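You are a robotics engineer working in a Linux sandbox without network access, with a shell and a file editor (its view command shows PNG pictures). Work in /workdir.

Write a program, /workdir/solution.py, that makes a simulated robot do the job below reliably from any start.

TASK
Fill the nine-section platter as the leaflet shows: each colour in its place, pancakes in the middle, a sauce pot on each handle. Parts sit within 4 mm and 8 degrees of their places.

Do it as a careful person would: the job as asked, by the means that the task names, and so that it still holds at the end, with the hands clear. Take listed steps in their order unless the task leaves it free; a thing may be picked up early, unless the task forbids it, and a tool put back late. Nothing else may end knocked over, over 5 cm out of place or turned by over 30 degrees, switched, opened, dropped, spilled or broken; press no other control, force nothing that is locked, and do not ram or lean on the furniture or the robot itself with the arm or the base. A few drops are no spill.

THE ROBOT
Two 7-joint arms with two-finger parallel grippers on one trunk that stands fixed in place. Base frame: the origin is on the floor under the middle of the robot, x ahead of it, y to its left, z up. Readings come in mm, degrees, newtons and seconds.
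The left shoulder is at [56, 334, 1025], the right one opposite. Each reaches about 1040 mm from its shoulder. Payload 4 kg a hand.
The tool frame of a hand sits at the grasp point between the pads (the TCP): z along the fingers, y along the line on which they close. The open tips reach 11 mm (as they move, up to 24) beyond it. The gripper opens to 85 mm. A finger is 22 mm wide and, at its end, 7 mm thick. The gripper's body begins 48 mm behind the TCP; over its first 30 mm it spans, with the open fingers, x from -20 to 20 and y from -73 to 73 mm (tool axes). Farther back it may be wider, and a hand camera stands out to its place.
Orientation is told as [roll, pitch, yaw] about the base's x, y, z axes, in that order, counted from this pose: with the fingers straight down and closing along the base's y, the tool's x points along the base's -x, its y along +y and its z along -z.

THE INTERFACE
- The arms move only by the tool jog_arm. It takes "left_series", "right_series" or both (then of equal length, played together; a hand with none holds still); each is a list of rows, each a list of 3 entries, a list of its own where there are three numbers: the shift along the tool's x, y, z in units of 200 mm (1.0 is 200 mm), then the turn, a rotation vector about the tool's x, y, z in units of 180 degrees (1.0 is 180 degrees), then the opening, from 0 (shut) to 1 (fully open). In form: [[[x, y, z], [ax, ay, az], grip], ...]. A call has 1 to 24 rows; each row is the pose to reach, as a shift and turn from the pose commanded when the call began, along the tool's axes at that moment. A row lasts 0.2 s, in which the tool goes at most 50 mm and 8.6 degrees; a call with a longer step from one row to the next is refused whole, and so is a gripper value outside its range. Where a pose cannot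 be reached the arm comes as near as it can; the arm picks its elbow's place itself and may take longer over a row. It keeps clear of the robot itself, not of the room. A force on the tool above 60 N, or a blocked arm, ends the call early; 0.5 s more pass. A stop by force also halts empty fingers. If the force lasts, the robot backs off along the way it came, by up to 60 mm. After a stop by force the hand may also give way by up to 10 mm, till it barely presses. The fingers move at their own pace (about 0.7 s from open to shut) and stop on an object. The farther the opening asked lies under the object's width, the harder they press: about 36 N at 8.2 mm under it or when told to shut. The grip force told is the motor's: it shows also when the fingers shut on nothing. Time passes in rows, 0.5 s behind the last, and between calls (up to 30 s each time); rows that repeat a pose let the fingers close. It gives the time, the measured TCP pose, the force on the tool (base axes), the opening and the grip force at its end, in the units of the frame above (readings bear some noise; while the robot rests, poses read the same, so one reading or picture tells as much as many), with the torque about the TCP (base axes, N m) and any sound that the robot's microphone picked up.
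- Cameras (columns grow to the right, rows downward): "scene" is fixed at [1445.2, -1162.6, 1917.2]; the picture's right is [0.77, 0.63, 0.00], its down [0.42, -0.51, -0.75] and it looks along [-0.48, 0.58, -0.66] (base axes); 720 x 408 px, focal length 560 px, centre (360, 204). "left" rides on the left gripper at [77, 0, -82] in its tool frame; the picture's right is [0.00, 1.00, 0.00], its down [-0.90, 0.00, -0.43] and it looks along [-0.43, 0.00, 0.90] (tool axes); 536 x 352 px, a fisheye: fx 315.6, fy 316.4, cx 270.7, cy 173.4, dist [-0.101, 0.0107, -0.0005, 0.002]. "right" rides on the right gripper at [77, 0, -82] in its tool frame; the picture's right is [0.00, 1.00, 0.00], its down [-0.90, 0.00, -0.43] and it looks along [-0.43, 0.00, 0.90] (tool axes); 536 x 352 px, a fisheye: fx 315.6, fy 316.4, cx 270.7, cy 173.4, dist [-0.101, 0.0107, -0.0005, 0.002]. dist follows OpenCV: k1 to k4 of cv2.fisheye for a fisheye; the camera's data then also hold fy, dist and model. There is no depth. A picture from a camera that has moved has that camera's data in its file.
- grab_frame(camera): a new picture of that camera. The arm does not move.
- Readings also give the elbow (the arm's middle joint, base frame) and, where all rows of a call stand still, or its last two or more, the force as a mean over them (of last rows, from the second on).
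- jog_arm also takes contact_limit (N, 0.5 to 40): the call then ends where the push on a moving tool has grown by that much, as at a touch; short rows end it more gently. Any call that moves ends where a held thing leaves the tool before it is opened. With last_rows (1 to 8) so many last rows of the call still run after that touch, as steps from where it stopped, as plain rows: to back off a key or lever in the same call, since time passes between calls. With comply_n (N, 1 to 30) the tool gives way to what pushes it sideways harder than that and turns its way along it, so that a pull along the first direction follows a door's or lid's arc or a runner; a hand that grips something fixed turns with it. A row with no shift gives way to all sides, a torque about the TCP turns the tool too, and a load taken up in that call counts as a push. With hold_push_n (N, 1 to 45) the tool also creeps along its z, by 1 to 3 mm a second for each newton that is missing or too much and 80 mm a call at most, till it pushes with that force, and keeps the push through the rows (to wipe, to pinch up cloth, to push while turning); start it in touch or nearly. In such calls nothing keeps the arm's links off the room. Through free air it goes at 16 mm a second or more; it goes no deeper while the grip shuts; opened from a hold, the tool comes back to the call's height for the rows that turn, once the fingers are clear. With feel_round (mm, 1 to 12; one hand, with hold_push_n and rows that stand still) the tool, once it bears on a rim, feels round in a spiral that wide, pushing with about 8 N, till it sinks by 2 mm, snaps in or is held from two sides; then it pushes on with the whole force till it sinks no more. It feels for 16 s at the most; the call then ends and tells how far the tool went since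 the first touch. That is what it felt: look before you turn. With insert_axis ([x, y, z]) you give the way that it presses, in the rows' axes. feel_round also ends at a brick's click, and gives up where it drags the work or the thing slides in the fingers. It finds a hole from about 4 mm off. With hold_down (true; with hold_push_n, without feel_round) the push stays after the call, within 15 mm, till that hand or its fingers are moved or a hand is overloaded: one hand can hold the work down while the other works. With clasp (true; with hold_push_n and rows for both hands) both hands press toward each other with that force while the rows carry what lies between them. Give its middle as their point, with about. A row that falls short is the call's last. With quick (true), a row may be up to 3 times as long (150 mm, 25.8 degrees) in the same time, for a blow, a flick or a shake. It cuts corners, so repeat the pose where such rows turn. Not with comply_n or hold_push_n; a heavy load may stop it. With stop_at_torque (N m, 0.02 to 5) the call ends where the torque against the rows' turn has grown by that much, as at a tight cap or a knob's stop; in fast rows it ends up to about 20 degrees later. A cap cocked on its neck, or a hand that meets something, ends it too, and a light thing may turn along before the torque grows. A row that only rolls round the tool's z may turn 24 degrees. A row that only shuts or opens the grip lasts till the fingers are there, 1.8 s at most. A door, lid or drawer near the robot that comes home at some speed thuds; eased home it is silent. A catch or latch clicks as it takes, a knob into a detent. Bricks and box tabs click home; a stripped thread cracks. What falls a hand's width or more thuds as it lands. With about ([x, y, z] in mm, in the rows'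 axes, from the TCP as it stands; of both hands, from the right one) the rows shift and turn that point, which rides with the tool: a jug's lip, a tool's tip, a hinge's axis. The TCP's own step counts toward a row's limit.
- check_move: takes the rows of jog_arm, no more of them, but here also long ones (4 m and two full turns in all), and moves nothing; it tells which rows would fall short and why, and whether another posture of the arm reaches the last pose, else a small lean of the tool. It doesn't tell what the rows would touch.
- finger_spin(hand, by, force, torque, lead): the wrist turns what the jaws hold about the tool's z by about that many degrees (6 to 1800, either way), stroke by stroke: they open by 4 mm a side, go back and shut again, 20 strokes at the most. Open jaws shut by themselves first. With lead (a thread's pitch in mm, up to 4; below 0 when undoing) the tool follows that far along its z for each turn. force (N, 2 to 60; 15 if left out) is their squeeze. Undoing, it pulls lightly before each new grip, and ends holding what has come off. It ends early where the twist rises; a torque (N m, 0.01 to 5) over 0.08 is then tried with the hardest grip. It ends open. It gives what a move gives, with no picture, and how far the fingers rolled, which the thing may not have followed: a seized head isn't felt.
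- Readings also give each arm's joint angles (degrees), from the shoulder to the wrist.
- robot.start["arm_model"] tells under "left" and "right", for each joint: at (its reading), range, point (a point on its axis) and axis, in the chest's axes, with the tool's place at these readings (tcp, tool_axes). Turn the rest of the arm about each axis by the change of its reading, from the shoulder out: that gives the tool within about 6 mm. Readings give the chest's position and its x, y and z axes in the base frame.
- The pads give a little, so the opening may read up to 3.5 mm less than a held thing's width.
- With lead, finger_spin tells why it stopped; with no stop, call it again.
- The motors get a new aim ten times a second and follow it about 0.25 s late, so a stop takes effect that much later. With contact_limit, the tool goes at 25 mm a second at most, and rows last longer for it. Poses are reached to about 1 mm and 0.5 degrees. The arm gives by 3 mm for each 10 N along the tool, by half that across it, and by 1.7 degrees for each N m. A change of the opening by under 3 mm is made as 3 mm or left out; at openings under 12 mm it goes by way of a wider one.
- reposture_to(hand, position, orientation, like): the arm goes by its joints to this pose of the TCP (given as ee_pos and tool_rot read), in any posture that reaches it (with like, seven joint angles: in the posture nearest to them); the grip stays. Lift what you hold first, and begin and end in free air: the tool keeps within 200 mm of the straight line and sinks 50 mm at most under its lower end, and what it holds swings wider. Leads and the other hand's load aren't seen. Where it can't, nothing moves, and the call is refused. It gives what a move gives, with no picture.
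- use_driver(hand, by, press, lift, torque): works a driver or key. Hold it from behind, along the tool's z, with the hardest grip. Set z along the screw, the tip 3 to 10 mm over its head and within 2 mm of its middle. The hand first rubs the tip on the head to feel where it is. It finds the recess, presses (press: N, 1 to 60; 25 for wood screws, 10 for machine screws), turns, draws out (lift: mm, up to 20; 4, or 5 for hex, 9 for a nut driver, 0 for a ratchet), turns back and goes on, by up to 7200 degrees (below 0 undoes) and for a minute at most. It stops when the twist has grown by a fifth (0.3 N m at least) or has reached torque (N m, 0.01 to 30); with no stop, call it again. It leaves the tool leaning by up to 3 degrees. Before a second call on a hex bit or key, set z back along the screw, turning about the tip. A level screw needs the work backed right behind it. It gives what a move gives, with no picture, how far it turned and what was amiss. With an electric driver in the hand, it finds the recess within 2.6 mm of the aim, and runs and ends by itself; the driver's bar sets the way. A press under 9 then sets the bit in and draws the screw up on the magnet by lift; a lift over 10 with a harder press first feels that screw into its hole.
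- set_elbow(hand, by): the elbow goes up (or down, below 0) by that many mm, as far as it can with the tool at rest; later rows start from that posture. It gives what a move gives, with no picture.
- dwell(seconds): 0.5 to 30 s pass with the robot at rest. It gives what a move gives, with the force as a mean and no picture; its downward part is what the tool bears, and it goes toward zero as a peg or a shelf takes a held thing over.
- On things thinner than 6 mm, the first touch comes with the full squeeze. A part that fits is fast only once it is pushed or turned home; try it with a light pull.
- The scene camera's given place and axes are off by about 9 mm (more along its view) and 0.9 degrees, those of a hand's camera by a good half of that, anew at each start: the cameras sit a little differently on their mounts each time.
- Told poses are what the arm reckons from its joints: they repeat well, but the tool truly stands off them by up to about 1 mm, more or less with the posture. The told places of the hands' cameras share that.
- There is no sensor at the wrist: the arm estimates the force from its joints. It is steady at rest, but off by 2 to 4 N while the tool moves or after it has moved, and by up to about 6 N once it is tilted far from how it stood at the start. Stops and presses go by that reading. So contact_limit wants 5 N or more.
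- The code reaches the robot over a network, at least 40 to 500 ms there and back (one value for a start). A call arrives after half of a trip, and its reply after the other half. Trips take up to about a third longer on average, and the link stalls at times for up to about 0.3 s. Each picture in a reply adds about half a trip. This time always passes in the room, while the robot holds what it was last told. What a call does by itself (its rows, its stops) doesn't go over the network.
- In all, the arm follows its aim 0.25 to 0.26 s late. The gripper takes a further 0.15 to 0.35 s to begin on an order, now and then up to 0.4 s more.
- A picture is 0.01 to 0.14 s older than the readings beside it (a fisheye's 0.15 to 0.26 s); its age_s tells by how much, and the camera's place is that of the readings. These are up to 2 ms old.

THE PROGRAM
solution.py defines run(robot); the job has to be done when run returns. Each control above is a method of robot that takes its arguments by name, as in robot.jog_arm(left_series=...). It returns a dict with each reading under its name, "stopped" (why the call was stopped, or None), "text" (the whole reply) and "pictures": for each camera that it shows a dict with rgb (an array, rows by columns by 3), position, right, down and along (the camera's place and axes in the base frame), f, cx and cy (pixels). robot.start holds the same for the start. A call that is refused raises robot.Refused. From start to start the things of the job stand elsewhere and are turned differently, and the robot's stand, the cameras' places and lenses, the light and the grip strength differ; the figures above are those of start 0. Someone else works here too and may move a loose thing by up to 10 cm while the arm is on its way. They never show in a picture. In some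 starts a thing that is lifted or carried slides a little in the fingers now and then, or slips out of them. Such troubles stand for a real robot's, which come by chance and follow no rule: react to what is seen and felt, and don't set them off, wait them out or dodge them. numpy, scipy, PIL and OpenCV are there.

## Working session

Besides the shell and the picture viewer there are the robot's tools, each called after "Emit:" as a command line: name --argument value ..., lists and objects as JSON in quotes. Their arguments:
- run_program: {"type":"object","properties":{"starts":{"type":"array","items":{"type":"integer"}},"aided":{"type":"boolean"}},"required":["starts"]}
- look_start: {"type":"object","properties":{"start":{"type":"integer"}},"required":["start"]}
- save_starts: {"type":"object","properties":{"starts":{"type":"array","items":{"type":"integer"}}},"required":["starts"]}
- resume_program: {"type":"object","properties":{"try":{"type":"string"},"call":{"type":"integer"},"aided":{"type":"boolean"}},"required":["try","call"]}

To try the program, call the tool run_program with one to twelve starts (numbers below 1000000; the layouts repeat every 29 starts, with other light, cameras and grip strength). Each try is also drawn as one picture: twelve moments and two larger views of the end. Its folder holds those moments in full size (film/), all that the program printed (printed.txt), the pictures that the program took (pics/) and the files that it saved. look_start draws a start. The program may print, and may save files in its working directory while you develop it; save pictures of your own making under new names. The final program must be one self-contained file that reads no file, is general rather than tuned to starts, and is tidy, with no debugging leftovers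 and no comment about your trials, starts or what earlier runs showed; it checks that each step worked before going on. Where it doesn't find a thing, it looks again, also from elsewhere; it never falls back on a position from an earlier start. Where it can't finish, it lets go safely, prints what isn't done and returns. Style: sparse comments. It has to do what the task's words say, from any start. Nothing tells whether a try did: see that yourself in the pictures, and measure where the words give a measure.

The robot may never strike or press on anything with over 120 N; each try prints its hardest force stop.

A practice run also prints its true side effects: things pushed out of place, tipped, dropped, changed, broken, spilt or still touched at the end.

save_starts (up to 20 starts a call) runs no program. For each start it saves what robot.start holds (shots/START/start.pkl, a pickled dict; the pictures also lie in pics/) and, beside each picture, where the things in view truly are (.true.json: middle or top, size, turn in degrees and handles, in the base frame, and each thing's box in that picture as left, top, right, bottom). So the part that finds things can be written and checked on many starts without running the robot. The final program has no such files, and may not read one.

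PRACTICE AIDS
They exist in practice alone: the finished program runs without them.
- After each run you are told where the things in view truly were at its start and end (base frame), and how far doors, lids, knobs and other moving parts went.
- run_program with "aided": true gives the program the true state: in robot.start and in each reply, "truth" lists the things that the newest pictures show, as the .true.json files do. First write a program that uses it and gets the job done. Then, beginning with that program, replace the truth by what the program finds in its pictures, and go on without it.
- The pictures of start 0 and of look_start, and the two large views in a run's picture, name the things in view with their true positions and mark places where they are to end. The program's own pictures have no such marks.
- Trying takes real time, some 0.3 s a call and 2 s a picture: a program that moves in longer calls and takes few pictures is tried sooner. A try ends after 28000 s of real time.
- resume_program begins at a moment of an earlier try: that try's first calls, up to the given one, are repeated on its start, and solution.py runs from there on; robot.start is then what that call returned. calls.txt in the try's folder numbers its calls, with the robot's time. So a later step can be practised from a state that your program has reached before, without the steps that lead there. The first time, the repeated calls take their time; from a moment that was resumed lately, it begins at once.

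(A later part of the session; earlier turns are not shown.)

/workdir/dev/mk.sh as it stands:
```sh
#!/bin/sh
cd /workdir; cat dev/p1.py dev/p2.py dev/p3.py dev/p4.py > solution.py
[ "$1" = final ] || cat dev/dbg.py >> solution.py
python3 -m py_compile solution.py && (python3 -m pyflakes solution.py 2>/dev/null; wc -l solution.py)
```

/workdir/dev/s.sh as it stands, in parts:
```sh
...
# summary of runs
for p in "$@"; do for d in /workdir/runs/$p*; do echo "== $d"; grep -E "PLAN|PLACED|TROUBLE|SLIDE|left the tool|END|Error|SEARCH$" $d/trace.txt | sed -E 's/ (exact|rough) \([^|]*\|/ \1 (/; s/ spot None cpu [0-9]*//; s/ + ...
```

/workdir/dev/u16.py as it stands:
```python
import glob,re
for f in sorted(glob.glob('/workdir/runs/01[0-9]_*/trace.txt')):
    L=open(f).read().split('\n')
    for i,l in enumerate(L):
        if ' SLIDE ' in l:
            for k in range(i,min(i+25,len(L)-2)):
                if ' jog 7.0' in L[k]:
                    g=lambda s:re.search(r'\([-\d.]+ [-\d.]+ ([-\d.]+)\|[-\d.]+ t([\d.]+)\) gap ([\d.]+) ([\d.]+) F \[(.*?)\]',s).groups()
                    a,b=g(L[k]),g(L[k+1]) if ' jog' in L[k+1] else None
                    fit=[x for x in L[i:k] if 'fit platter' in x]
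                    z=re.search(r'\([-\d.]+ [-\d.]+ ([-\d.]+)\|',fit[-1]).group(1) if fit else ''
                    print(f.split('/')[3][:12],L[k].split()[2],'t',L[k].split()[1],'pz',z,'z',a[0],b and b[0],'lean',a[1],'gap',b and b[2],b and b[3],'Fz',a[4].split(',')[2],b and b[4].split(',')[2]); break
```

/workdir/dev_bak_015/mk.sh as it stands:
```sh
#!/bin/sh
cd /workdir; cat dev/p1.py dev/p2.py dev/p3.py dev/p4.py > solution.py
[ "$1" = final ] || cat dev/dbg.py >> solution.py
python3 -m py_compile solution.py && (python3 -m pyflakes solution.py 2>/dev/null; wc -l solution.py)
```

```bash
cd /workdir && sed -i 's#runs/01\[0-9\]_#runs/02[0-9]_#' dev/u16.py && python3 dev/u16.py; grep -c UNEXPECTED runs/020_*/trace.txt; for s in 855 917; do grep -B7 -A16 "TROUBLE" runs/020_start$s/trace.txt | sed -E 's/ +/ /g; s/ j3 [-0-9.]+ j7 [-0-9.]+//' | cut -c1-200; echo; done
```

```text
020_start45 r t 103 pz 850.9 z 869.6 869.9 lean 0.2 gap 61.9 35.2 Fz  1.7  1.2
020_start45 r t 500 pz 850.8 z 868.9 869.3 lean 0.1 gap 61.9 34.3 Fz  0.9  2.0
020_start855 l t 109 pz 851.0 z 870.1 870.1 lean 0.1 gap 62.1 38.2 Fz  -0.1  0.2
020_start855 l t 544 pz 850.2 z 868.9 869.0 lean 0.1 gap 62.1 37.4 Fz  -0.8  -0.6
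020_start886 r t 118 pz 850.8 z 868.8 869.4 lean 0.1 gap 62.1 37.2 Fz  0.7  0.0
020_start886 r t 560 pz 850.4 z 869.3 869.5 lean 0.0 gap 62.1 37.6 Fz  -0.9  1.8
020_start917 l t 107 pz 849.8 z 868.9 869.3 lean 0.2 gap 62.0 43.7 Fz  0.7  0.3
020_start917 l t 573 pz 849.3 z 867.9 868.9 lean 0.3 gap 62.0 44.4 Fz  2.0  5.0
020_start948 l t 104 pz 850.6 z 869.1 869.5 lean 0.3 gap 62.0 41.4 Fz  -1.6  -1.1
020_start948 l t 512 pz 849.7 z 868.5 868.7 lean 0.2 gap 62.0 42.0 Fz  -0.3  -0.4
020_start979 r t 122 pz 850.7 z 869.3 869.8 lean 0.1 gap 61.9 42.9 Fz  0.9  0.5
020_start979 r t 560 pz 849.8 z 869.0 869.0 lean 0.0 gap 61.9 43.2 Fz  1.5  1.4
runs/020_start45/trace.txt:0
runs/020_start855/trace.txt:0
runs/020_start886/trace.txt:0
runs/020_start917/trace.txt:0
runs/020_start948/trace.txt:0
runs/020_start979/trace.txt:0
 62 152 PLACED beef [0.7 0. 0.4] -0.0 True
 62 152 PLAN red cabbage right exact (0.0 0.0 39.2|90.0 t0.0) c0 w57 from (715.8 -192.5 854.9|4.5 t0.0) spot None cpu 16
 63 158 r jog (716.7 -193.1 958.1|94.6 t0.2) gap 68.9 0.0 F [1.1, 1.4, 0.1] 
 64 158 look r 64
 64 158 fit red cabbage OK q0.88 n150 d [-0.4 0.7 0.5] [ 0. -0. 0.1] (715.3 -191.8 855.4|4.6 t0.1)
 65 159 r jog (715.1 -191.6 922.4|94.6 t0.2) gap 68.9 0.1 F [1.9, 1.0, -0.7] 
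 66 161 r jog 7.0 (715.8 -191.6 905.8|94.6 t0.2) gap 68.9 0.2 F [0.6, 0.7, 1.6] stopped in row 4 (right hand): the force on the tool changed by as much as was asked; now lies
 66 161 TROUBLE red cabbage: the fingers met something
 66 161 RECOVER
 67 162 r jog (715.7 -191.6 905.8|94.6 t0.2) gap 68.9 0.1 F [0.6, 0.7, 1.4] 
 68 164 r jog (715.2 -191.8 961.3|94.6 t0.2) gap 68.9 0.0 F [1.3, 0.7, -0.7] 
 68 164 PLAN red cabbage right exact (0.0 0.0 39.2|-90.0 t0.0) c0 w57 from (715.3 -191.8 855.4|4.6 t0.0) spot None cpu 16
 69 168 r jog (715.1 -192.2 960.7|-171.4 t0.4) gap 68.9 0.1 F [1.2, 1.1, -0.9] 
 70 171 r jog (715.6 -191.5 959.6|-85.2 t0.1) gap 68.9 0.1 F [1.2, 0.2, -0.3] 
 71 171 look r 71
 71 171 fit red cabbage FAIL q0.18 n150 d [ 4.3 1. -0.1] [ 0. -0. -0.5] (719.5 -190.5 855.4|4.1 t0.0)
 71 171 fit red cabbage FAIL q0.24 n150 d [6.3 3.8 1.4] [ 2. -1.2 0.1] (721.3 -187.5 856.8|4.7 t2.3)
 71 171 find [('red cabbage', '(653.1 -192.9 855.3|3.9 t0.0)')] MISSING []
 71 171 PLAN red cabbage right exact (0.0 0.0 39.2|-90.0 t0.0) c0 w57 from (653.1 -192.9 855.3|3.9 t0.0) spot None cpu 16
 72 173 r jog (652.4 -192.3 959.5|-85.9 t0.1) gap 68.9 0.0 F [1.5, -0.1, -0.5] 
 73 173 look r 73
 73 173 fit red cabbage OK q0.87 n150 d [-0. -0.1 -0.2] [-0. 0. 0.2] (653.1 -193.0 855.1|4.1 t0.0)
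 73 173 fit egg yolk OK q0.89 n173 d [-0.2 0.2 0.2] [-0.1 0. -0. ] (636.3 -294.2 853.9|5.2 t0.1)
 74 175 r jog (653.6 -192.8 922.0|-85.9 t0.2) gap 68.9 0.2 F [0.6, -0.4, 0.2] 

128 272 PLAN egg white left exact (0.0 0.0 39.2|90.0 t0.0) c0 w57 from (720.4 497.4 853.1|-177.8 t0.0) spot None cpu 18
129 277 l jog (720.4 497.5 957.6|-87.7 t0.3) gap 68.6 0.0 F [-0.3, -0.2, 1.1] 
130 277 look l 130
130 277 fit egg white OK q0.84 n150 d [-0.1 0.2 0.6] [ 0.1 -0. 0.1] (720.5 497.2 853.7|-177.7 t0.1)
130 277 fit pancakes OK q0.98 n48 d [ 0.1 -0.1 0.4] [-0. -0. 0.] (733.4 419.1 852.6|0.0 t0.0)
131 278 l jog (720.8 496.5 921.3|-87.8 t0.4) gap 68.6 0.0 F [-1.3, -1.3, 0.7] 
132 280 l jog 7.0 (720.4 496.9 903.5|-87.8 t0.1) gap 68.6 0.5 F [0.8, -0.9, 1.1] stopped in row 5 (left hand): the force on the tool changed by as much as was asked; now lies 
132 280 TROUBLE egg white: the fingers met something
132 280 RECOVER
133 281 l jog (720.6 496.9 903.6|-87.8 t0.2) gap 68.6 0.1 F [0.6, -1.2, 0.6] 
134 284 l jog (720.9 497.6 959.0|-87.8 t0.2) gap 68.6 0.0 F [-0.3, 0.6, -1.5] 
134 284 PLAN egg white left exact (0.0 1.2 40.1|90.0 t5.0) c2 w57 from (720.5 497.2 853.7|-177.7 t0.0) spot None cpu 18
135 285 l jog (720.6 496.6 958.6|-87.8 t5.1) gap 68.6 0.1 F [-0.4, -1.3, -1.2] 
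136 285 look l 136
136 285 fit egg white FAIL q0.10 n150 d [-3.5 4.7 1.6] [0. 0. 1.5] (724.2 492.7 855.3|-176.2 t0.0)
136 285 fit egg white FAIL q0.09 n150 d [-2.5 4.7 3. ] [ 0.9 -0. 1. ] (723.2 492.6 856.7|-176.7 t0.9)
136 285 find [] MISSING ['egg white']
136 285 SEARCH
137 289 l jog (695.2 473.6 986.7|165.6 t2.5) gap 85.1 0.1 F [1.0, 0.7, -1.3] 
138 292 l jog (673.2 454.0 1009.6|74.2 t0.0) gap 85.1 0.1 F [0.1, -0.3, 0.1] 
139 292 look l 139
140 297 l jog (717.1 496.6 1009.3|-165.6 t2.2) gap 85.1 0.1 F [-0.7, -0.5, 0.9] 
141 297 look l 141
142 302 l jog (658.0 512.6 1009.5|-45.8 t0.1) gap 85.1 0.2 F [0.3, 0.0, -1.1] 
```

```bash
cd /workdir && rm -rf dev_bak_020 && cp -r dev dev_bak_020 && dev/mk.sh final && grep -nE "open\(|pickle|_t\(|inject|truth|debug|TODO" solution.py; grep -nE "^\s*#|  # " solution.py | grep -v -- "----" ; md5sum solution.py; ls runs/020_start45 | head -20
```

```text
1905 solution.py
434:            # Glare and shade can turn an edge either way, so any edge counts, and one as foreseen counts more.
997:            # Rows count from the commanded pose, which the readings only scatter about.
1069:GRIPS = {'wedge': (56.8, 51), 'centre': (58, 52), 'stack': (43.5, 41), 'pot': (41.8, 37)}  # width, opening to ask
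1081:        # End to end, or else between a slanted side and the far corner; both slanted sides would squeeze it out.
1306:# A part is taken at `start` and brought to its `place` in the platter's frame, or else to a `spot` on the counter.
1313:    # A wedge drops between its neighbours from farther out, where there is more room, and then passes the rim.
1316:    # These stand out too little for a deep grip, so they are let go just short of the floor.
1446:                    # Seen from both ends, it shows which is its top.
1604:            # The pancakes give way, so each further grip has to be a little narrower.
c2330c53b443113279567bf0be8fecb8  solution.py
calls.txt
film
film.png
log.pkl
pics
printed.txt
solution.py
trace.txt
```

Emit:
run_program --starts '[1160,1162,1163,1165,1167,1169,1171,1173,1175,1177,1179,1181]'

```text
start 1160: the program ran to its end; ended at 548 s after 274 calls; force stops 0; side effects: none; picture: runs/021_start1160/film.png
truly, at the start (base frame, mm): lacquer platter middle [607.0, 65.0, 861.0], turned -171.0 degrees; cucumber dish middle [739.0, -315.0, 871.0], turned 92.0 degrees; egg yolk dish middle [653.0, -315.0, 871.0], turned -89.0 degrees; beef dish middle [653.0, -220.0, 871.0], turned -90.0 degrees; egg white dish middle [736.0, 474.0, 871.0], turned 89.0 degrees; red pepper dish middle [739.0, -410.0, 871.0], turned -87.0 degrees; mushroom dish middle [653.0, -410.0, 871.0], turned -94.0 degrees; carrot dish middle [650.0, 475.0, 871.0], turned 92.0 degrees; red cabbage dish middle [739.0, -220.0, 871.0], turned -90.0 degrees; eight-sided dish middle [742.0, 279.0, 877.0], turned -90.0 degrees; pancake stack middle [706.0, 348.0, 867.0], turned 87.0 degrees; mustard pot middle [639.0, 308.0, 868.0],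 turned 80.0 degrees; soy sauce pot middle [641.0, 377.0, 868.0], turned -176.0 degrees; leaflet middle [673.0, -689.0, 983.0], turned -89.0 degrees
truly, at the end (base frame, mm): lacquer platter middle [607.0, 64.0, 861.0], turned -171.0 degrees; cucumber dish middle [617.0, 6.0, 872.0], turned -171.0 degrees; egg yolk dish middle [655.0, 29.0, 872.0], turned -126.0 degrees; beef dish middle [666.0, 73.0, 872.0], turned -81.0 degrees; egg white dish middle [642.0, 112.0, 872.0], turned -36.0 degrees; red pepper dish middle [598.0, 123.0, 872.0], turned 9.0 degrees; mushroom dish middle [559.0, 98.0, 872.0], turned 54.0 degrees; carrot dish middle [548.0, 55.0, 872.0], turned 99.0 degrees; red cabbage dish middle [572.0, 16.0, 872.0], turned 144.0 degrees; eight-sided dish middle [607.0, 64.0, 878.0], turned -36.0 degrees; pancake stack middle [606.0, 64.0, 898.0], turned 81.0 degrees; mustard pot middle [726.0, 83.0, 869.0], turned 75.0 degrees; soy sauce pot middle [487.0, 46.0, 869.0], turned 178.0 degrees; leaflet middle [673.0, -689.0, 983.0], turned -89.0 degrees; small cream tray middle [692.0, 379.0, 856.0], turned -90.0 degrees; small green tray middle [696.0, -315.0, 856.0], turned -90.0 degrees
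truly, parts that move: right island drawer slides from 0 (shut) to 359 (open) mm: 0 at the start, 0 to 0 on the way, 0 at the end; kitchen scale tare button slides from 0 (shut) to 2 (open) mm: -0 at the start, -0 to -0 on the way, -0 at the end; camping stove knob turns from 0 (shut) to 150 (open) degrees: 0 at the start, 0 to 0 on the way, 0 at the end; canister lever turns from 0 (shut) to 45 (open) degrees: 0 at the start, 0 to 0 on the way, 0 at the end; middle island drawer slides from 0 (shut) to 359 (open) mm: 0 at the start, 0 to 0 on the way, 0 at the end; left island drawer slides from 0 (shut) to 359 (open) mm: 0 at the start, 0 to 0 on the way, 0 at the end; rice cooker cook button slides from 0 (shut) to 3 (open) mm: -0 at the start, -0 to -0 on the way, -0 at the end; rice cooker cancel button slides from 0 (shut) to 3 (open) mm: -0 at the start, -0 to -0 on the way, -0 at the end
The platter is filled.

start 1162: the program ran to its end; ended at 522 s after 261 calls; force stops 0; side effects: none; picture: runs/021_start1162/film.png
truly, at the start (base frame, mm): lacquer platter middle [648.0, -19.0, 861.0], turned 136.0 degrees; cucumber dish middle [739.0, -365.0, 871.0], turned 92.0 degrees; egg yolk dish middle [653.0, -365.0, 871.0], turned -89.0 degrees; beef dish middle [653.0, -270.0, 871.0], turned -90.0 degrees; egg white dish middle [739.0, 450.0, 871.0], turned 89.0 degrees; red pepper dish middle [739.0, -460.0, 871.0], turned -87.0 degrees; mushroom dish middle [653.0, -460.0, 871.0], turned -94.0 degrees; carrot dish middle [653.0, 450.0, 871.0], turned 93.0 degrees; red cabbage dish middle [739.0, -270.0, 871.0], turned -90.0 degrees; eight-sided dish middle [747.0, 255.0, 877.0], turned -90.0 degrees; pancake stack middle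 [748.0, 371.0, 867.0], turned -90.0 degrees; mustard pot middle [701.0, 315.0, 868.0], turned -90.0 degrees; soy sauce pot middle [648.0, 367.0, 868.0], turned -90.0 degrees
truly, at the end (base frame, mm): lacquer platter middle [651.0, -17.0, 861.0], turned 136.0 degrees; cucumber dish middle [610.0, -59.0, 872.0], turned 136.0 degrees; egg yolk dish middle [652.0, -75.0, 872.0], turned -179.0 degrees; beef dish middle [693.0, -57.0, 872.0], turned -134.0 degrees; egg white dish middle [710.0, -15.0, 872.0], turned -89.0 degrees; red pepper dish middle [691.0, 27.0, 872.0], turned -44.0 degrees; mushroom dish middle [650.0, 43.0, 872.0], turned 1.0 degrees; carrot dish middle [608.0, 24.0, 872.0], turned 46.0 degrees; red cabbage dish middle [592.0, -18.0, 872.0], turned 91.0 degrees; eight-sided dish middle [651.0, -17.0, 878.0], turned -133.0 degrees; pancake stack middle [651.0, -16.0, 898.0], turned 166.0 degrees; mustard pot middle [738.0, -100.0, 869.0], turned -134.0 degrees; soy sauce pot middle [563.0, 67.0, 869.0], turned -119.0 degrees; small green tray middle [696.0, -365.0, 856.0], turned -90.0 degrees; small cream tray middle [696.0, 355.0, 856.0], turned -90.0 degrees; leaflet middle [696.0, -732.0, 983.0], turned -90.0 degrees
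truly, parts that move: right island drawer slides from 0 (shut) to 359 (open) mm: 0 at the start, 0 to 0 on the way, 0 at the end; kitchen scale tare button slides from 0 (shut) to 2 (open) mm: -0 at the start, -0 to -0 on the way, -0 at the end; camping stove knob turns from 0 (shut) to 150 (open) degrees: 0 at the start, 0 to 0 on the way, 0 at the end; canister lever turns from 0 (shut) to 45 (open) degrees: 0 at the start, 0 to 0 on the way, 0 at the end; middle island drawer slides from 0 (shut) to 359 (open) mm: 0 at the start, 0 to 0 on the way, 0 at the end; left island drawer slides from 0 (shut) to 359 (open) mm: 0 at the start, 0 to 0 on the way, 0 at the end; rice cooker cook button slides from 0 (shut) to 3 (open) mm: -0 at the start, -0 to -0 on the way, -0 at the end; rice cooker cancel button slides from 0 (shut) to 3 (open) mm: -0 at the start, -0 to -0 on the way, -0 at the end
The platter is filled.

start 1163: the program ran to its end; ended at 621 s after 260 calls; force stops 0; side effects: none; picture: runs/021_start1163/film.png
truly, at the start (base frame, mm): lacquer platter middle [633.0, 16.0, 861.0], turned -167.0 degrees; cucumber dish middle [712.0, -303.0, 871.0], turned 85.0 degrees; egg yolk dish middle [626.0, -293.0, 871.0], turned -96.0 degrees; beef dish middle [638.0, -199.0, 871.0], turned -97.0 degrees; egg white dish middle [714.0, 500.0, 871.0], turned 89.0 degrees; red pepper dish middle [700.0, -398.0, 871.0], turned -94.0 degrees; mushroom dish middle [615.0, -387.0, 871.0], turned -100.0 degrees; carrot dish middle [628.0, 502.0, 871.0], turned 92.0 degrees; red cabbage dish middle [723.0, -209.0, 871.0], turned -97.0 degrees; eight-sided dish middle [718.0, 305.0, 877.0], turned -91.0 degrees; pancake stack middle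 [721.0, 421.0, 867.0], turned -91.0 degrees; mustard pot middle [646.0, 346.0, 868.0], turned 163.0 degrees; soy sauce pot middle [621.0, 419.0, 868.0], turned -91.0 degrees; small green tray middle [669.0, -298.0, 856.0], turned -97.0 degrees
truly, at the end (base frame, mm): lacquer platter middle [633.0, 17.0, 861.0], turned -167.0 degrees; cucumber dish middle [620.0, 75.0, 872.0], turned 13.0 degrees; egg yolk dish middle [583.0, 48.0, 872.0], turned 58.0 degrees; beef dish middle [575.0, 4.0, 872.0], turned 103.0 degrees; egg white dish middle [602.0, -33.0, 872.0], turned 147.0 degrees; red pepper dish middle [646.0, -40.0, 872.0], turned -167.0 degrees; mushroom dish middle [683.0, -14.0, 872.0], turned -122.0 degrees; carrot dish middle [690.0, 30.0, 872.0], turned -77.0 degrees; red cabbage dish middle [664.0, 68.0, 872.0], turned -32.0 degrees; eight-sided dish middle [634.0, 17.0, 878.0], turned -77.0 degrees; pancake stack middle [633.0, 16.0, 898.0], turned -140.0 degrees; mustard pot middle [515.0, -9.0, 869.0], turned 161.0 degrees; soy sauce pot middle [751.0, 43.0, 869.0], turned -108.0 degrees; leaflet middle [674.0, -684.0, 983.0], turned -93.0 degrees; small cream tray middle [669.0, 406.0, 856.0], turned -91.0 degrees; small green tray middle [669.0, -298.0, 856.0], turned -97.0 degrees
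truly, parts that move: right island drawer slides from 0 (shut) to 359 (open) mm: 0 at the start, 0 to 0 on the way, 0 at the end; kitchen scale tare button slides from 0 (shut) to 2 (open) mm: -0 at the start, -0 to -0 on the way, -0 at the end; camping stove knob turns from 0 (shut) to 150 (open) degrees: 0 at the start, 0 to 0 on the way, 0 at the end; canister lever turns from 0 (shut) to 45 (open) degrees: 0 at the start, 0 to 0 on the way, 0 at the end; middle island drawer slides from 0 (shut) to 359 (open) mm: 0 at the start, 0 to 0 on the way, 0 at the end; left island drawer slides from 0 (shut) to 359 (open) mm: 0 at the start, 0 to 0 on the way, 0 at the end; rice cooker cook button slides from 0 (shut) to 3 (open) mm: -0 at the start, -0 to -0 on the way, -0 at the end; rice cooker cancel button slides from 0 (shut) to 3 (open) mm: -0 at the start, -0 to -0 on the way, -0 at the end
The platter is filled.

start 1165: the program ran to its end; ended at 590 s after 301 calls; force stops 0; side effects: none; picture: runs/021_start1165/film.png
truly, at the start (base frame, mm): lacquer platter middle [633.0, -6.0, 861.0], turned -66.0 degrees; cucumber dish middle [739.0, -365.0, 871.0], turned 92.0 degrees; egg yolk dish middle [653.0, -365.0, 871.0], turned -89.0 degrees; beef dish middle [653.0, -270.0, 871.0], turned -90.0 degrees; egg white dish middle [695.0, 451.0, 871.0], turned 99.0 degrees; red pepper dish middle [739.0, -460.0, 871.0], turned -87.0 degrees; mushroom dish middle [656.0, -468.0, 871.0], turned -6.0 degrees; carrot dish middle [610.0, 437.0, 871.0], turned 102.0 degrees; red cabbage dish middle [739.0, -270.0, 871.0], turned -90.0 degrees; eight-sided dish middle [729.0, 251.0, 877.0], turned 6.0 degrees; pancake stack middle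 [716.0, 374.0, 867.0], turned -81.0 degrees; mustard pot middle [612.0, 337.0, 868.0], turned 45.0 degrees; soy sauce pot middle [625.0, 235.0, 868.0], turned 76.0 degrees; small cream tray middle [668.0, 350.0, 856.0], turned -81.0 degrees; left island drawer middle [564.0, 287.0, 713.0], slid to 0.0 (shut 0.0, open 359.0); small green tray middle [696.0, -365.0, 856.0], turned -90.0 degrees
truly, at the end (base frame, mm): lacquer platter middle [634.0, -5.0, 861.0], turned -67.0 degrees; cucumber dish middle [580.0, -28.0, 872.0], turned 114.0 degrees; egg yolk dish middle [612.0, -60.0, 872.0], turned 158.0 degrees; beef dish middle [658.0, -60.0, 872.0], turned -156.0 degrees; egg white dish middle [689.0, -28.0, 872.0], turned -111.0 degrees; red pepper dish middle [689.0, 17.0, 872.0], turned -67.0 degrees; mushroom dish middle [657.0, 50.0, 872.0], turned -22.0 degrees; carrot dish middle [611.0, 49.0, 872.0], turned 23.0 degrees; red cabbage dish middle [579.0, 17.0, 872.0], turned 68.0 degrees; eight-sided dish middle [635.0, -5.0, 878.0], turned -22.0 degrees; pancake stack middle [632.0, -5.0, 898.0], turned -116.0 degrees; mustard pot middle [682.0, -117.0, 869.0], turned -7.0 degrees; soy sauce pot middle [586.0, 107.0, 869.0], turned 39.0 degrees; small cream tray middle [668.0, 350.0, 856.0], turned -81.0 degrees; small green tray middle [696.0, -365.0, 856.0], turned -90.0 degrees; leaflet middle [696.0, -732.0, 983.0], turned -90.0 degrees
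truly, parts that move: left island drawer slides from 0 (shut) to 359 (open) mm: 0 at the start, 0 to 0 on the way, 0 at the end; right island drawer slides from 0 (shut) to 359 (open) mm: 0 at the start, 0 to 0 on the way, 0 at the end; kitchen scale tare button slides from 0 (shut) to 2 (open) mm: -0 at the start, -0 to -0 on the way, -0 at the end; camping stove knob turns from 0 (shut) to 150 (open) degrees: 0 at the start, 0 to 0 on the way, 0 at the end; canister lever turns from 0 (shut) to 45 (open) degrees: 0 at the start, 0 to 0 on the way, 0 at the end; middle island drawer slides from 0 (shut) to 359 (open) mm: 0 at the start, 0 to 0 on the way, 0 at the end; rice cooker cook button slides from 0 (shut) to 3 (open) mm: -0 at the start, -0 to -0 on the way, -0 at the end; rice cooker cancel button slides from 0 (shut) to 3 (open) mm: -0 at the start, -0 to -0 on the way, -0 at the end
the grip missed the handle's edges
The platter is filled.

start 1167: the program ran to its end; ended at 590 s after 262 calls; force stops 0; side effects: none; picture: runs/021_start1167/film.png
truly, at the start (base frame, mm): lacquer platter middle [650.0, 49.0, 861.0], turned -1.0 degrees; cucumber dish middle [715.0, -322.0, 871.0], turned 85.0 degrees; egg yolk dish middle [630.0, -312.0, 871.0], turned -96.0 degrees; beef dish middle [641.0, -218.0, 871.0], turned -97.0 degrees; egg white dish middle [716.0, 448.0, 871.0], turned 90.0 degrees; red pepper dish middle [703.0, -417.0, 871.0], turned -94.0 degrees; mushroom dish middle [606.0, -406.0, 871.0], turned -127.0 degrees; carrot dish middle [630.0, 447.0, 871.0], turned 93.0 degrees; red cabbage dish middle [727.0, -228.0, 871.0], turned -97.0 degrees; eight-sided dish middle [669.0, 243.0, 877.0], turned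 107.0 degrees; pancake stack middle [726.0, 370.0, 867.0], turned -89.0 degrees; mustard pot middle [679.0, 313.0, 868.0], turned -89.0 degrees; soy sauce pot middle [626.0, 364.0, 868.0], turned -89.0 degrees; small green tray middle [672.0, -317.0, 856.0], turned -97.0 degrees; middle island drawer middle [564.0, -200.0, 713.0], slid to 0.0 (shut 0.0, open 359.0); canister lever middle [829.0, -113.0, 912.0], turned to 0.0 degrees (shut 0.0, open 45.0)
truly, at the end (base frame, mm): lacquer platter middle [651.0, 49.0, 861.0], turned -1.0 degrees; cucumber dish middle [650.0, -10.0, 872.0], turned 179.0 degrees; egg yolk dish middle [692.0, 6.0, 872.0], turned -136.0 degrees; beef dish middle [710.0, 48.0, 872.0], turned -91.0 degrees; egg white dish middle [693.0, 89.0, 872.0], turned -46.0 degrees; red pepper dish middle [652.0, 108.0, 872.0], turned -1.0 degrees; mushroom dish middle [609.0, 92.0, 872.0], turned 44.0 degrees; carrot dish middle [592.0, 50.0, 872.0], turned 89.0 degrees; red cabbage dish middle [608.0, 7.0, 872.0], turned 134.0 degrees; eight-sided dish middle [651.0, 49.0, 878.0], turned 89.0 degrees; pancake stack middle [651.0, 49.0, 898.0], turned -179.0 degrees; mustard pot middle [772.0, 46.0, 869.0], turned -105.0 degrees; soy sauce pot middle [529.0, 52.0, 869.0], turned -105.0 degrees; leaflet middle [657.0, -716.0, 983.0], turned -84.0 degrees; small cream tray middle [674.0, 353.0, 856.0], turned -89.0 degrees; small green tray middle [672.0, -317.0, 856.0], turned -97.0 degrees
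truly, parts that move: middle island drawer slides from 0 (shut) to 359 (open) mm: 0 at the start, 0 to 0 on the way, 0 at the end; canister lever turns from 0 (shut) to 45 (open) degrees: 0 at the start, 0 to 0 on the way, 0 at the end; right island drawer slides from 0 (shut) to 359 (open) mm: 0 at the start, 0 to 0 on the way, 0 at the end; kitchen scale tare button slides from 0 (shut) to 2 (open) mm: -0 at the start, -0 to -0 on the way, -0 at the end; camping stove knob turns from 0 (shut) to 150 (open) degrees: 0 at the start, 0 to 0 on the way, 0 at the end; left island drawer slides from 0 (shut) to 359 (open) mm: 0 at the start, 0 to 0 on the way, 0 at the end; rice cooker cook button slides from 0 (shut) to 3 (open) mm: -0 at the start, -0 to -0 on the way, -0 at the end; rice cooker cancel button slides from 0 (shut) to 3 (open) mm: -0 at the start, -0 to -0 on the way, -0 at the end
The platter is filled.

start 1169: the program ran to its end; ended at 572 s after 293 calls; force stops 0; side effects: none; picture: runs/021_start1169/film.png
truly, at the start (base frame, mm): lacquer platter middle [615.0, 90.0, 861.0], turned -172.0 degrees; cucumber dish middle [711.0, -302.0, 871.0], turned 96.0 degrees; egg yolk dish middle [625.0, -308.0, 871.0], turned -85.0 degrees; beef dish middle [618.0, -213.0, 871.0], turned -86.0 degrees; egg white dish middle [736.0, 500.0, 871.0], turned 90.0 degrees; red pepper dish middle [717.0, -396.0, 871.0], turned -83.0 degrees; mushroom dish middle [631.0, -402.0, 871.0], turned -89.0 degrees; carrot dish middle [650.0, 500.0, 871.0], turned 93.0 degrees; red cabbage dish middle [704.0, -207.0, 871.0], turned -86.0 degrees; eight-sided dish middle [727.0, 321.0, 877.0], turned -104.0 degrees; pancake stack middle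 [746.0, 421.0, 867.0], turned -90.0 degrees; mustard pot middle [635.0, 327.0, 868.0], turned 82.0 degrees; soy sauce pot middle [635.0, 419.0, 868.0], turned -1.0 degrees; small cream tray middle [694.0, 405.0, 856.0], turned -90.0 degrees; left island drawer middle [564.0, 337.0, 713.0], slid to 0.0 (shut 0.0, open 359.0)
truly, at the end (base frame, mm): lacquer platter middle [615.0, 90.0, 861.0], turned -172.0 degrees; cucumber dish middle [623.0, 32.0, 872.0], turned -172.0 degrees; egg yolk dish middle [662.0, 54.0, 872.0], turned -128.0 degrees; beef dish middle [674.0, 98.0, 872.0], turned -83.0 degrees; egg white dish middle [650.0, 138.0, 872.0], turned -37.0 degrees; red pepper dish middle [607.0, 149.0, 872.0], turned 8.0 degrees; mushroom dish middle [568.0, 127.0, 872.0], turned 53.0 degrees; carrot dish middle [556.0, 83.0, 872.0], turned 98.0 degrees; red cabbage dish middle [579.0, 43.0, 872.0], turned 143.0 degrees; eight-sided dish middle [615.0, 91.0, 878.0], turned -127.0 degrees; pancake stack middle [614.0, 89.0, 898.0], turned -140.0 degrees; mustard pot middle [735.0, 106.0, 869.0], turned 75.0 degrees; soy sauce pot middle [494.0, 74.0, 869.0], turned -23.0 degrees; leaflet middle [696.0, -682.0, 983.0], turned -90.0 degrees; small cream tray middle [694.0, 405.0, 856.0], turned -90.0 degrees; small green tray middle [668.0, -305.0, 856.0], turned -86.0 degrees
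truly, parts that move: left island drawer slides from 0 (shut) to 359 (open) mm: 0 at the start, 0 to 0 on the way, 0 at the end; right island drawer slides from 0 (shut) to 359 (open) mm: 0 at the start, 0 to 0 on the way, 0 at the end; camping stove knob turns from 0 (shut) to 150 (open) degrees: 0 at the start, 0 to 0 on the way, 0 at the end; canister lever turns from 0 (shut) to 45 (open) degrees: 0 at the start, 0 to 0 on the way, 0 at the end; kitchen scale tare button slides from 0 (shut) to 2 (open) mm: -0 at the start, -0 to -0 on the way, -0 at the end; middle island drawer slides from 0 (shut) to 359 (open) mm: 0 at the start, 0 to 0 on the way, 0 at the end; rice cooker cook button slides from 0 (shut) to 3 (open) mm: -0 at the start, -0 to -0 on the way, -0 at the end; rice cooker cancel button slides from 0 (shut) to 3 (open) mm: -0 at the start, -0 to -0 on the way, -0 at the end
what the right hand held slipped out
The platter is filled.

start 1171: the program ran to its end; ended at 602 s after 265 calls; force stops 0; side effects: none; picture: runs/021_start1171/film.png
truly, at the start (base frame, mm): lacquer platter middle [695.0, 91.0, 861.0], turned -92.0 degrees; cucumber dish middle [739.0, -265.0, 871.0], turned 92.0 degrees; egg yolk dish middle [653.0, -265.0, 871.0], turned -89.0 degrees; beef dish middle [653.0, -170.0, 871.0], turned -90.0 degrees; egg white dish middle [721.0, 550.0, 871.0], turned 88.0 degrees; red pepper dish middle [739.0, -360.0, 871.0], turned -87.0 degrees; mushroom dish middle [653.0, -360.0, 871.0], turned -94.0 degrees; carrot dish middle [635.0, 552.0, 871.0], turned 91.0 degrees; red cabbage dish middle [739.0, -170.0, 871.0], turned -90.0 degrees; eight-sided dish middle [724.0, 355.0, 877.0], turned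 -92.0 degrees; pancake stack middle [687.0, 433.0, 867.0], turned 162.0 degrees; mustard pot middle [620.0, 477.0, 868.0], turned 85.0 degrees; soy sauce pot middle [625.0, 360.0, 868.0], turned 93.0 degrees; small green tray middle [696.0, -265.0, 856.0], turned -90.0 degrees; middle island drawer middle [564.0, -100.0, 713.0], slid to 0.0 (shut 0.0, open 359.0)
truly, at the end (base frame, mm): lacquer platter middle [696.0, 92.0, 861.0], turned -92.0 degrees; cucumber dish middle [636.0, 95.0, 872.0], turned 88.0 degrees; egg yolk dish middle [652.0, 51.0, 872.0], turned 132.0 degrees; beef dish middle [693.0, 32.0, 872.0], turned 177.0 degrees; egg white dish middle [735.0, 48.0, 872.0], turned -137.0 degrees; red pepper dish middle [755.0, 90.0, 872.0], turned -93.0 degrees; mushroom dish middle [740.0, 132.0, 872.0], turned -48.0 degrees; carrot dish middle [698.0, 151.0, 872.0], turned -3.0 degrees; red cabbage dish middle [656.0, 136.0, 872.0], turned 43.0 degrees; eight-sided dish middle [696.0, 91.0, 878.0], turned -138.0 degrees; pancake stack middle [695.0, 93.0, 898.0], turned 99.0 degrees; mustard pot middle [690.0, -29.0, 869.0], turned -8.0 degrees; soy sauce pot middle [701.0, 214.0, 869.0], turned 16.0 degrees; leaflet middle [696.0, -632.0, 983.0], turned -90.0 degrees; small cream tray middle [676.0, 456.0, 856.0], turned -92.0 degrees
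truly, parts that move: middle island drawer slides from 0 (shut) to 359 (open) mm: 0 at the start, 0 to 0 on the way, 0 at the end; right island drawer slides from 0 (shut) to 359 (open) mm: 0 at the start, 0 to 0 on the way, 0 at the end; camping stove knob turns from 0 (shut) to 150 (open) degrees: 0 at the start, 0 to 0 on the way, 0 at the end; kitchen scale tare button slides from 0 (shut) to 2 (open) mm: -0 at the start, -0 to -0 on the way, -0 at the end; canister lever turns from 0 (shut) to 45 (open) degrees: 0 at the start, 0 to 0 on the way, 0 at the end; left island drawer slides from 0 (shut) to 359 (open) mm: 0 at the start, 0 to 0 on the way, 0 at the end; rice cooker cook button slides from 0 (shut) to 3 (open) mm: -0 at the start, -0 to -0 on the way, -0 at the end; rice cooker cancel button slides from 0 (shut) to 3 (open) mm: -0 at the start, -0 to -0 on the way, -0 at the end
The platter is filled.

start 1173: the program ran to its end; ended at 585 s after 294 calls; force stops 0; side effects: none; picture: runs/021_start1173/film.png
truly, at the start (base frame, mm): lacquer platter middle [651.0, 171.0, 861.0], turned -22.0 degrees; cucumber dish middle [701.0, -179.0, 871.0], turned 94.0 degrees; egg yolk dish middle [614.0, -182.0, 871.0], turned -87.0 degrees; beef dish middle [614.0, -77.0, 871.0], turned -104.0 degrees; egg white dish middle [707.0, 593.0, 871.0], turned 89.0 degrees; red pepper dish middle [704.0, -274.0, 871.0], turned -84.0 degrees; mushroom dish middle [618.0, -277.0, 871.0], turned -91.0 degrees; carrot dish middle [621.0, 593.0, 871.0], turned 92.0 degrees; red cabbage dish middle [697.0, -84.0, 871.0], turned -87.0 degrees; eight-sided dish middle [714.0, 398.0, 877.0], turned -90.0 degrees; pancake stack middle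 [716.0, 514.0, 867.0], turned -90.0 degrees; mustard pot middle [633.0, 442.0, 868.0], turned -29.0 degrees; soy sauce pot middle [616.0, 510.0, 868.0], turned -90.0 degrees; small green tray middle [657.0, -180.0, 856.0], turned -88.0 degrees; small cream tray middle [664.0, 498.0, 856.0], turned -90.0 degrees; middle island drawer middle [564.0, -50.0, 713.0], slid to 0.0 (shut 0.0, open 359.0)
truly, at the end (base frame, mm): lacquer platter middle [651.0, 171.0, 861.0], turned -22.0 degrees; cucumber dish middle [627.0, 116.0, 872.0], turned 158.0 degrees; egg yolk dish middle [672.0, 115.0, 872.0], turned -158.0 degrees; beef dish middle [705.0, 147.0, 872.0], turned -113.0 degrees; egg white dish middle [706.0, 193.0, 872.0], turned -67.0 degrees; red pepper dish middle [673.0, 226.0, 872.0], turned -22.0 degrees; mushroom dish middle [628.0, 225.0, 872.0], turned 23.0 degrees; carrot dish middle [596.0, 193.0, 872.0], turned 68.0 degrees; red cabbage dish middle [596.0, 148.0, 872.0], turned 113.0 degrees; eight-sided dish middle [651.0, 170.0, 878.0], turned -112.0 degrees; pancake stack middle [652.0, 170.0, 898.0], turned -157.0 degrees; mustard pot middle [763.0, 125.0, 869.0], turned -62.0 degrees; soy sauce pot middle [539.0, 217.0, 869.0], turned -142.0 degrees; leaflet middle [626.0, -577.0, 983.0], turned -99.0 degrees; small cream tray middle [664.0, 498.0, 856.0], turned -90.0 degrees
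truly, parts that move: middle island drawer slides from 0 (shut) to 359 (open) mm: 0 at the start, 0 to 0 on the way, 0 at the end; left island drawer slides from 0 (shut) to 359 (open) mm: 0 at the start, 0 to 0 on the way, 0 at the end; right island drawer slides from 0 (shut) to 359 (open) mm: 0 at the start, 0 to 0 on the way, 0 at the end; kitchen scale tare button slides from 0 (shut) to 2 (open) mm: -0 at the start, -0 to -0 on the way, -0 at the end; camping stove knob turns from 0 (shut) to 150 (open) degrees: 0 at the start, 0 to 0 on the way, 0 at the end; canister lever turns from 0 (shut) to 45 (open) degrees: 0 at the start, 0 to 0 on the way, 0 at the end; rice cooker cook button slides from 0 (shut) to 3 (open) mm: -0 at the start, -0 to -0 on the way, -0 at the end; rice cooker cancel button slides from 0 (shut) to 3 (open) mm: -0 at the start, -0 to -0 on the way, -0 at the end
The platter is filled.

start 1175: the program ran to its end; ended at 601 s after 297 calls; force stops 0; side effects: none; picture: runs/021_start1175/film.png
truly, at the start (base frame, mm): lacquer platter middle [601.0, 24.0, 861.0], turned -20.0 degrees; cucumber dish middle [724.0, -332.0, 871.0], turned 95.0 degrees; egg yolk dish middle [638.0, -337.0, 871.0], turned -86.0 degrees; beef dish middle [632.0, -242.0, 871.0], turned -86.0 degrees; egg white dish middle [721.0, 456.0, 871.0], turned 92.0 degrees; red pepper dish middle [729.0, -427.0, 871.0], turned -83.0 degrees; mushroom dish middle [643.0, -432.0, 871.0], turned -90.0 degrees; carrot dish middle [635.0, 452.0, 871.0], turned 96.0 degrees; red cabbage dish middle [718.0, -237.0, 871.0], turned -86.0 degrees; eight-sided dish middle [739.0, 262.0, 877.0], turned -87.0 degrees; pancake stack middle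 [734.0, 378.0, 867.0], turned -87.0 degrees; mustard pot middle [656.0, 237.0, 868.0], turned -147.0 degrees; soy sauce pot middle [676.0, 350.0, 868.0], turned -180.0 degrees; leaflet middle [642.0, -717.0, 983.0], turned -95.0 degrees
truly, at the end (base frame, mm): lacquer platter middle [601.0, 25.0, 861.0], turned -19.0 degrees; cucumber dish middle [581.0, -30.0, 872.0], turned 161.0 degrees; egg yolk dish middle [626.0, -29.0, 872.0], turned -154.0 degrees; beef dish middle [657.0, 6.0, 872.0], turned -110.0 degrees; egg white dish middle [654.0, 51.0, 872.0], turned -64.0 degrees; red pepper dish middle [621.0, 81.0, 872.0], turned -19.0 degrees; mushroom dish middle [575.0, 79.0, 872.0], turned 26.0 degrees; carrot dish middle [545.0, 45.0, 872.0], turned 71.0 degrees; red cabbage dish middle [547.0, -1.0, 872.0], turned 116.0 degrees; eight-sided dish middle [601.0, 25.0, 878.0], turned -19.0 degrees; pancake stack middle [601.0, 25.0, 898.0], turned -106.0 degrees; mustard pot middle [714.0, -15.0, 869.0], turned -152.0 degrees; soy sauce pot middle [486.0, 66.0, 869.0], turned 146.0 degrees; leaflet middle [642.0, -717.0, 983.0], turned -95.0 degrees; small cream tray middle [682.0, 359.0, 856.0], turned -87.0 degrees; small green tray middle [681.0, -335.0, 856.0], turned -87.0 degrees
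truly, parts that move: right island drawer slides from 0 (shut) to 359 (open) mm: 0 at the start, 0 to 0 on the way, 0 at the end; kitchen scale tare button slides from 0 (shut) to 2 (open) mm: -0 at the start, -0 to -0 on the way, -0 at the end; camping stove knob turns from 0 (shut) to 150 (open) degrees: 0 at the start, 0 to 0 on the way, 0 at the end; canister lever turns from 0 (shut) to 45 (open) degrees: 0 at the start, 0 to 0 on the way, 0 at the end; middle island drawer slides from 0 (shut) to 359 (open) mm: 0 at the start, 0 to 0 on the way, 0 at the end; left island drawer slides from 0 (shut) to 359 (open) mm: 0 at the start, 0 to 0 on the way, 0 at the end; rice cooker cook button slides from 0 (shut) to 3 (open) mm: -0 at the start, -0 to -0 on the way, -0 at the end; rice cooker cancel button slides from 0 (shut) to 3 (open) mm: -0 at the start, -0 to -0 on the way, -0 at the end
The platter is filled.

start 1177: the program ran to its end; ended at 708 s after 337 calls; force stops 0; side effects: none; picture: runs/021_start1177/film.png
truly, at the start (base frame, mm): lacquer platter middle [607.0, 65.0, 861.0], turned 165.0 degrees; cucumber dish middle [715.0, -276.0, 871.0], turned 89.0 degrees; egg yolk dish middle [621.0, -271.0, 871.0], turned -101.0 degrees; beef dish middle [634.0, -177.0, 871.0], turned -92.0 degrees; egg white dish middle [734.0, 496.0, 871.0], turned 88.0 degrees; red pepper dish middle [711.0, -371.0, 871.0], turned -89.0 degrees; mushroom dish middle [625.0, -366.0, 871.0], turned -96.0 degrees; carrot dish middle [648.0, 498.0, 871.0], turned 91.0 degrees; red cabbage dish middle [728.0, -165.0, 871.0], turned 158.0 degrees; eight-sided dish middle [738.0, 301.0, 877.0], turned -91.0 degrees; pancake stack middle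 [728.0, 389.0, 867.0], turned 35.0 degrees; mustard pot middle [662.0, 318.0, 868.0], turned -8.0 degrees; soy sauce pot middle [638.0, 403.0, 868.0], turned 6.0 degrees; leaflet middle [638.0, -675.0, 983.0], turned -92.0 degrees
truly, at the end (base frame, mm): lacquer platter middle [607.0, 66.0, 861.0], turned 165.0 degrees; cucumber dish middle [592.0, 9.0, 872.0], turned 165.0 degrees; egg yolk dish middle [637.0, 15.0, 872.0], turned -150.0 degrees; beef dish middle [665.0, 51.0, 872.0], turned -105.0 degrees; egg white dish middle [659.0, 96.0, 872.0], turned -60.0 degrees; red pepper dish middle [623.0, 124.0, 872.0], turned -15.0 degrees; mushroom dish middle [578.0, 117.0, 872.0], turned 30.0 degrees; carrot dish middle [550.0, 82.0, 872.0], turned 75.0 degrees; red cabbage dish middle [556.0, 36.0, 872.0], turned 120.0 degrees; eight-sided dish middle [608.0, 66.0, 878.0], turned -15.0 degrees; pancake stack middle [607.0, 67.0, 898.0], turned 3.0 degrees; mustard pot middle [724.0, 36.0, 869.0], turned -26.0 degrees; soy sauce pot middle [490.0, 97.0, 869.0], turned -24.0 degrees; leaflet middle [638.0, -675.0, 983.0], turned -92.0 degrees; small cream tray middle [689.0, 402.0, 856.0], turned -91.0 degrees; small green tray middle [672.0, -274.0, 856.0], turned -93.0 degrees
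truly, parts that move: right island drawer slides from 0 (shut) to 359 (open) mm: 0 at the start, 0 to 0 on the way, 0 at the end; kitchen scale tare button slides from 0 (shut) to 2 (open) mm: -0 at the start, -0 to -0 on the way, -0 at the end; camping stove knob turns from 0 (shut) to 150 (open) degrees: 0 at the start, 0 to 0 on the way, 0 at the end; canister lever turns from 0 (shut) to 45 (open) degrees: 0 at the start, 0 to 0 on the way, 0 at the end; middle island drawer slides from 0 (shut) to 359 (open) mm: 0 at the start, 0 to 0 on the way, 0 at the end; left island drawer slides from 0 (shut) to 359 (open) mm: 0 at the start, 0 to 0 on the way, 0 at the end; rice cooker cook button slides from 0 (shut) to 3 (open) mm: -0 at the start, -0 to -0 on the way, -0 at the end; rice cooker cancel button slides from 0 (shut) to 3 (open) mm: -0 at the start, -0 to -0 on the way, -0 at the end
pancakes: it is not in the fingers as it was
what the left hand held slipped out
The platter is filled.

start 1179: the program ran to its end; ended at 627 s after 298 calls; force stops 0; side effects: none; picture: runs/021_start1179/film.png
truly, at the start (base frame, mm): lacquer platter middle [664.0, -5.0, 861.0], turned -122.0 degrees; cucumber dish middle [739.0, -365.0, 871.0], turned 92.0 degrees; egg yolk dish middle [653.0, -365.0, 871.0], turned -89.0 degrees; beef dish middle [661.0, -262.0, 871.0], turned 178.0 degrees; egg white dish middle [739.0, 450.0, 871.0], turned 89.0 degrees; red pepper dish middle [739.0, -460.0, 871.0], turned -87.0 degrees; mushroom dish middle [653.0, -460.0, 871.0], turned -94.0 degrees; carrot dish middle [653.0, 450.0, 871.0], turned 93.0 degrees; red cabbage dish middle [739.0, -270.0, 871.0], turned -90.0 degrees; eight-sided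 dish middle [747.0, 255.0, 877.0], turned -90.0 degrees; pancake stack middle [748.0, 371.0, 867.0], turned -90.0 degrees; mustard pot middle [701.0, 315.0, 868.0], turned -90.0 degrees; soy sauce pot middle [643.0, 344.0, 868.0], turned 90.0 degrees
truly, at the end (base frame, mm): lacquer platter middle [664.0, -6.0, 861.0], turned -122.0 degrees; cucumber dish middle [715.0, -37.0, 872.0], turned -122.0 degrees; egg yolk dish middle [722.0, 8.0, 872.0], turned -77.0 degrees; beef dish middle [695.0, 44.0, 872.0], turned -31.0 degrees; egg white dish middle [651.0, 51.0, 872.0], turned 14.0 degrees; red pepper dish middle [614.0, 24.0, 872.0], turned 58.0 degrees; mushroom dish middle [607.0, -21.0, 872.0], turned 104.0 degrees; carrot dish middle [634.0, -57.0, 872.0], turned 149.0 degrees; red cabbage dish middle [678.0, -63.0, 872.0], turned -166.0 degrees; eight-sided dish middle [664.0, -7.0, 878.0], turned -76.0 degrees; pancake stack middle [664.0, -6.0, 898.0], turned -107.0 degrees; mustard pot middle [728.0, 96.0, 869.0], turned -46.0 degrees; soy sauce pot middle [602.0, -109.0, 869.0], turned -16.0 degrees; small green tray middle [696.0, -365.0, 856.0], turned -90.0 degrees; small cream tray middle [696.0, 355.0, 856.0], turned -90.0 degrees; leaflet middle [696.0, -732.0, 983.0], turned -90.0 degrees
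truly, parts that move: right island drawer slides from 0 (shut) to 359 (open) mm: 0 at the start, 0 to 0 on the way, 0 at the end; kitchen scale tare button slides from 0 (shut) to 2 (open) mm: -0 at the start, -0 to -0 on the way, -0 at the end; camping stove knob turns from 0 (shut) to 150 (open) degrees: 0 at the start, 0 to 0 on the way, 0 at the end; canister lever turns from 0 (shut) to 45 (open) degrees: 0 at the start, 0 to 0 on the way, 0 at the end; middle island drawer slides from 0 (shut) to 359 (open) mm: 0 at the start, 0 to 0 on the way, 0 at the end; left island drawer slides from 0 (shut) to 359 (open) mm: 0 at the start, 0 to 0 on the way, 0 at the end; rice cooker cook button slides from 0 (shut) to 3 (open) mm: -0 at the start, -0 to -0 on the way, -0 at the end; rice cooker cancel button slides from 0 (shut) to 3 (open) mm: -0 at the start, -0 to -0 on the way, -0 at the end
red cabbage: not between the fingers
The platter is filled.

start 1181: the program ran to its end; ended at 519 s after 273 calls; force stops 0; side effects: none; picture: runs/021_start1181/film.png
truly, at the start (base frame, mm): lacquer platter middle [651.0, 61.0, 861.0], turned -168.0 degrees; cucumber dish middle [714.0, -310.0, 871.0], turned 97.0 degrees; egg yolk dish middle [628.0, -317.0, 871.0], turned -84.0 degrees; beef dish middle [621.0, -222.0, 871.0], turned -85.0 degrees; egg white dish middle [734.0, 444.0, 871.0], turned 88.0 degrees; red pepper dish middle [722.0, -405.0, 871.0], turned -82.0 degrees; mushroom dish middle [636.0, -412.0, 871.0], turned -89.0 degrees; carrot dish middle [648.0, 447.0, 871.0], turned 91.0 degrees; red cabbage dish middle [706.0, -216.0, 871.0], turned -85.0 degrees; eight-sided dish middle [735.0, 249.0, 877.0], turned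 -92.0 degrees; pancake stack middle [740.0, 365.0, 867.0], turned -92.0 degrees; mustard pot middle [691.0, 311.0, 868.0], turned -92.0 degrees; soy sauce pot middle [640.0, 364.0, 868.0], turned -92.0 degrees; small cream tray middle [688.0, 351.0, 856.0], turned -92.0 degrees; left island drawer middle [564.0, 287.0, 713.0], slid to 0.0 (shut 0.0, open 359.0); rice paddle middle [835.0, 387.0, 854.0], turned -86.0 degrees
truly, at the end (base frame, mm): lacquer platter middle [652.0, 63.0, 861.0], turned -168.0 degrees; cucumber dish middle [640.0, 121.0, 872.0], turned 12.0 degrees; egg yolk dish middle [602.0, 94.0, 872.0], turned 57.0 degrees; beef dish middle [594.0, 50.0, 872.0], turned 103.0 degrees; egg white dish middle [620.0, 13.0, 872.0], turned 148.0 degrees; red pepper dish middle [665.0, 5.0, 872.0], turned -167.0 degrees; mushroom dish middle [701.0, 31.0, 872.0], turned -123.0 degrees; carrot dish middle [710.0, 75.0, 872.0], turned -78.0 degrees; red cabbage dish middle [684.0, 113.0, 872.0], turned -33.0 degrees; eight-sided dish middle [652.0, 62.0, 878.0], turned -78.0 degrees; pancake stack middle [651.0, 63.0, 898.0], turned -140.0 degrees; mustard pot middle [532.0, 38.0, 869.0], turned -103.0 degrees; soy sauce pot middle [770.0, 88.0, 869.0], turned -94.0 degrees; leaflet middle [685.0, -727.0, 983.0], turned -90.0 degrees; small cream tray middle [688.0, 351.0, 856.0], turned -92.0 degrees; small green tray middle [671.0, -314.0, 856.0], turned -85.0 degrees
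truly, parts that move: left island drawer slides from 0 (shut) to 359 (open) mm: 0 at the start, 0 to 0 on the way, 0 at the end; right island drawer slides from 0 (shut) to 359 (open) mm: 0 at the start, 0 to 0 on the way, 0 at the end; kitchen scale tare button slides from 0 (shut) to 2 (open) mm: -0 at the start, -0 to -0 on the way, -0 at the end; camping stove knob turns from 0 (shut) to 150 (open) degrees: 0 at the start, 0 to 0 on the way, 0 at the end; canister lever turns from 0 (shut) to 45 (open) degrees: 0 at the start, 0 to 0 on the way, 0 at the end; middle island drawer slides from 0 (shut) to 359 (open) mm: 0 at the start, 0 to 0 on the way, 0 at the end; rice cooker cook button slides from 0 (shut) to 3 (open) mm: -0 at the start, -0 to -0 on the way, -0 at the end; rice cooker cancel button slides from 0 (shut) to 3 (open) mm: -0 at the start, -0 to -0 on the way, -0 at the end
what the left hand held slipped out
The platter is filled.
```

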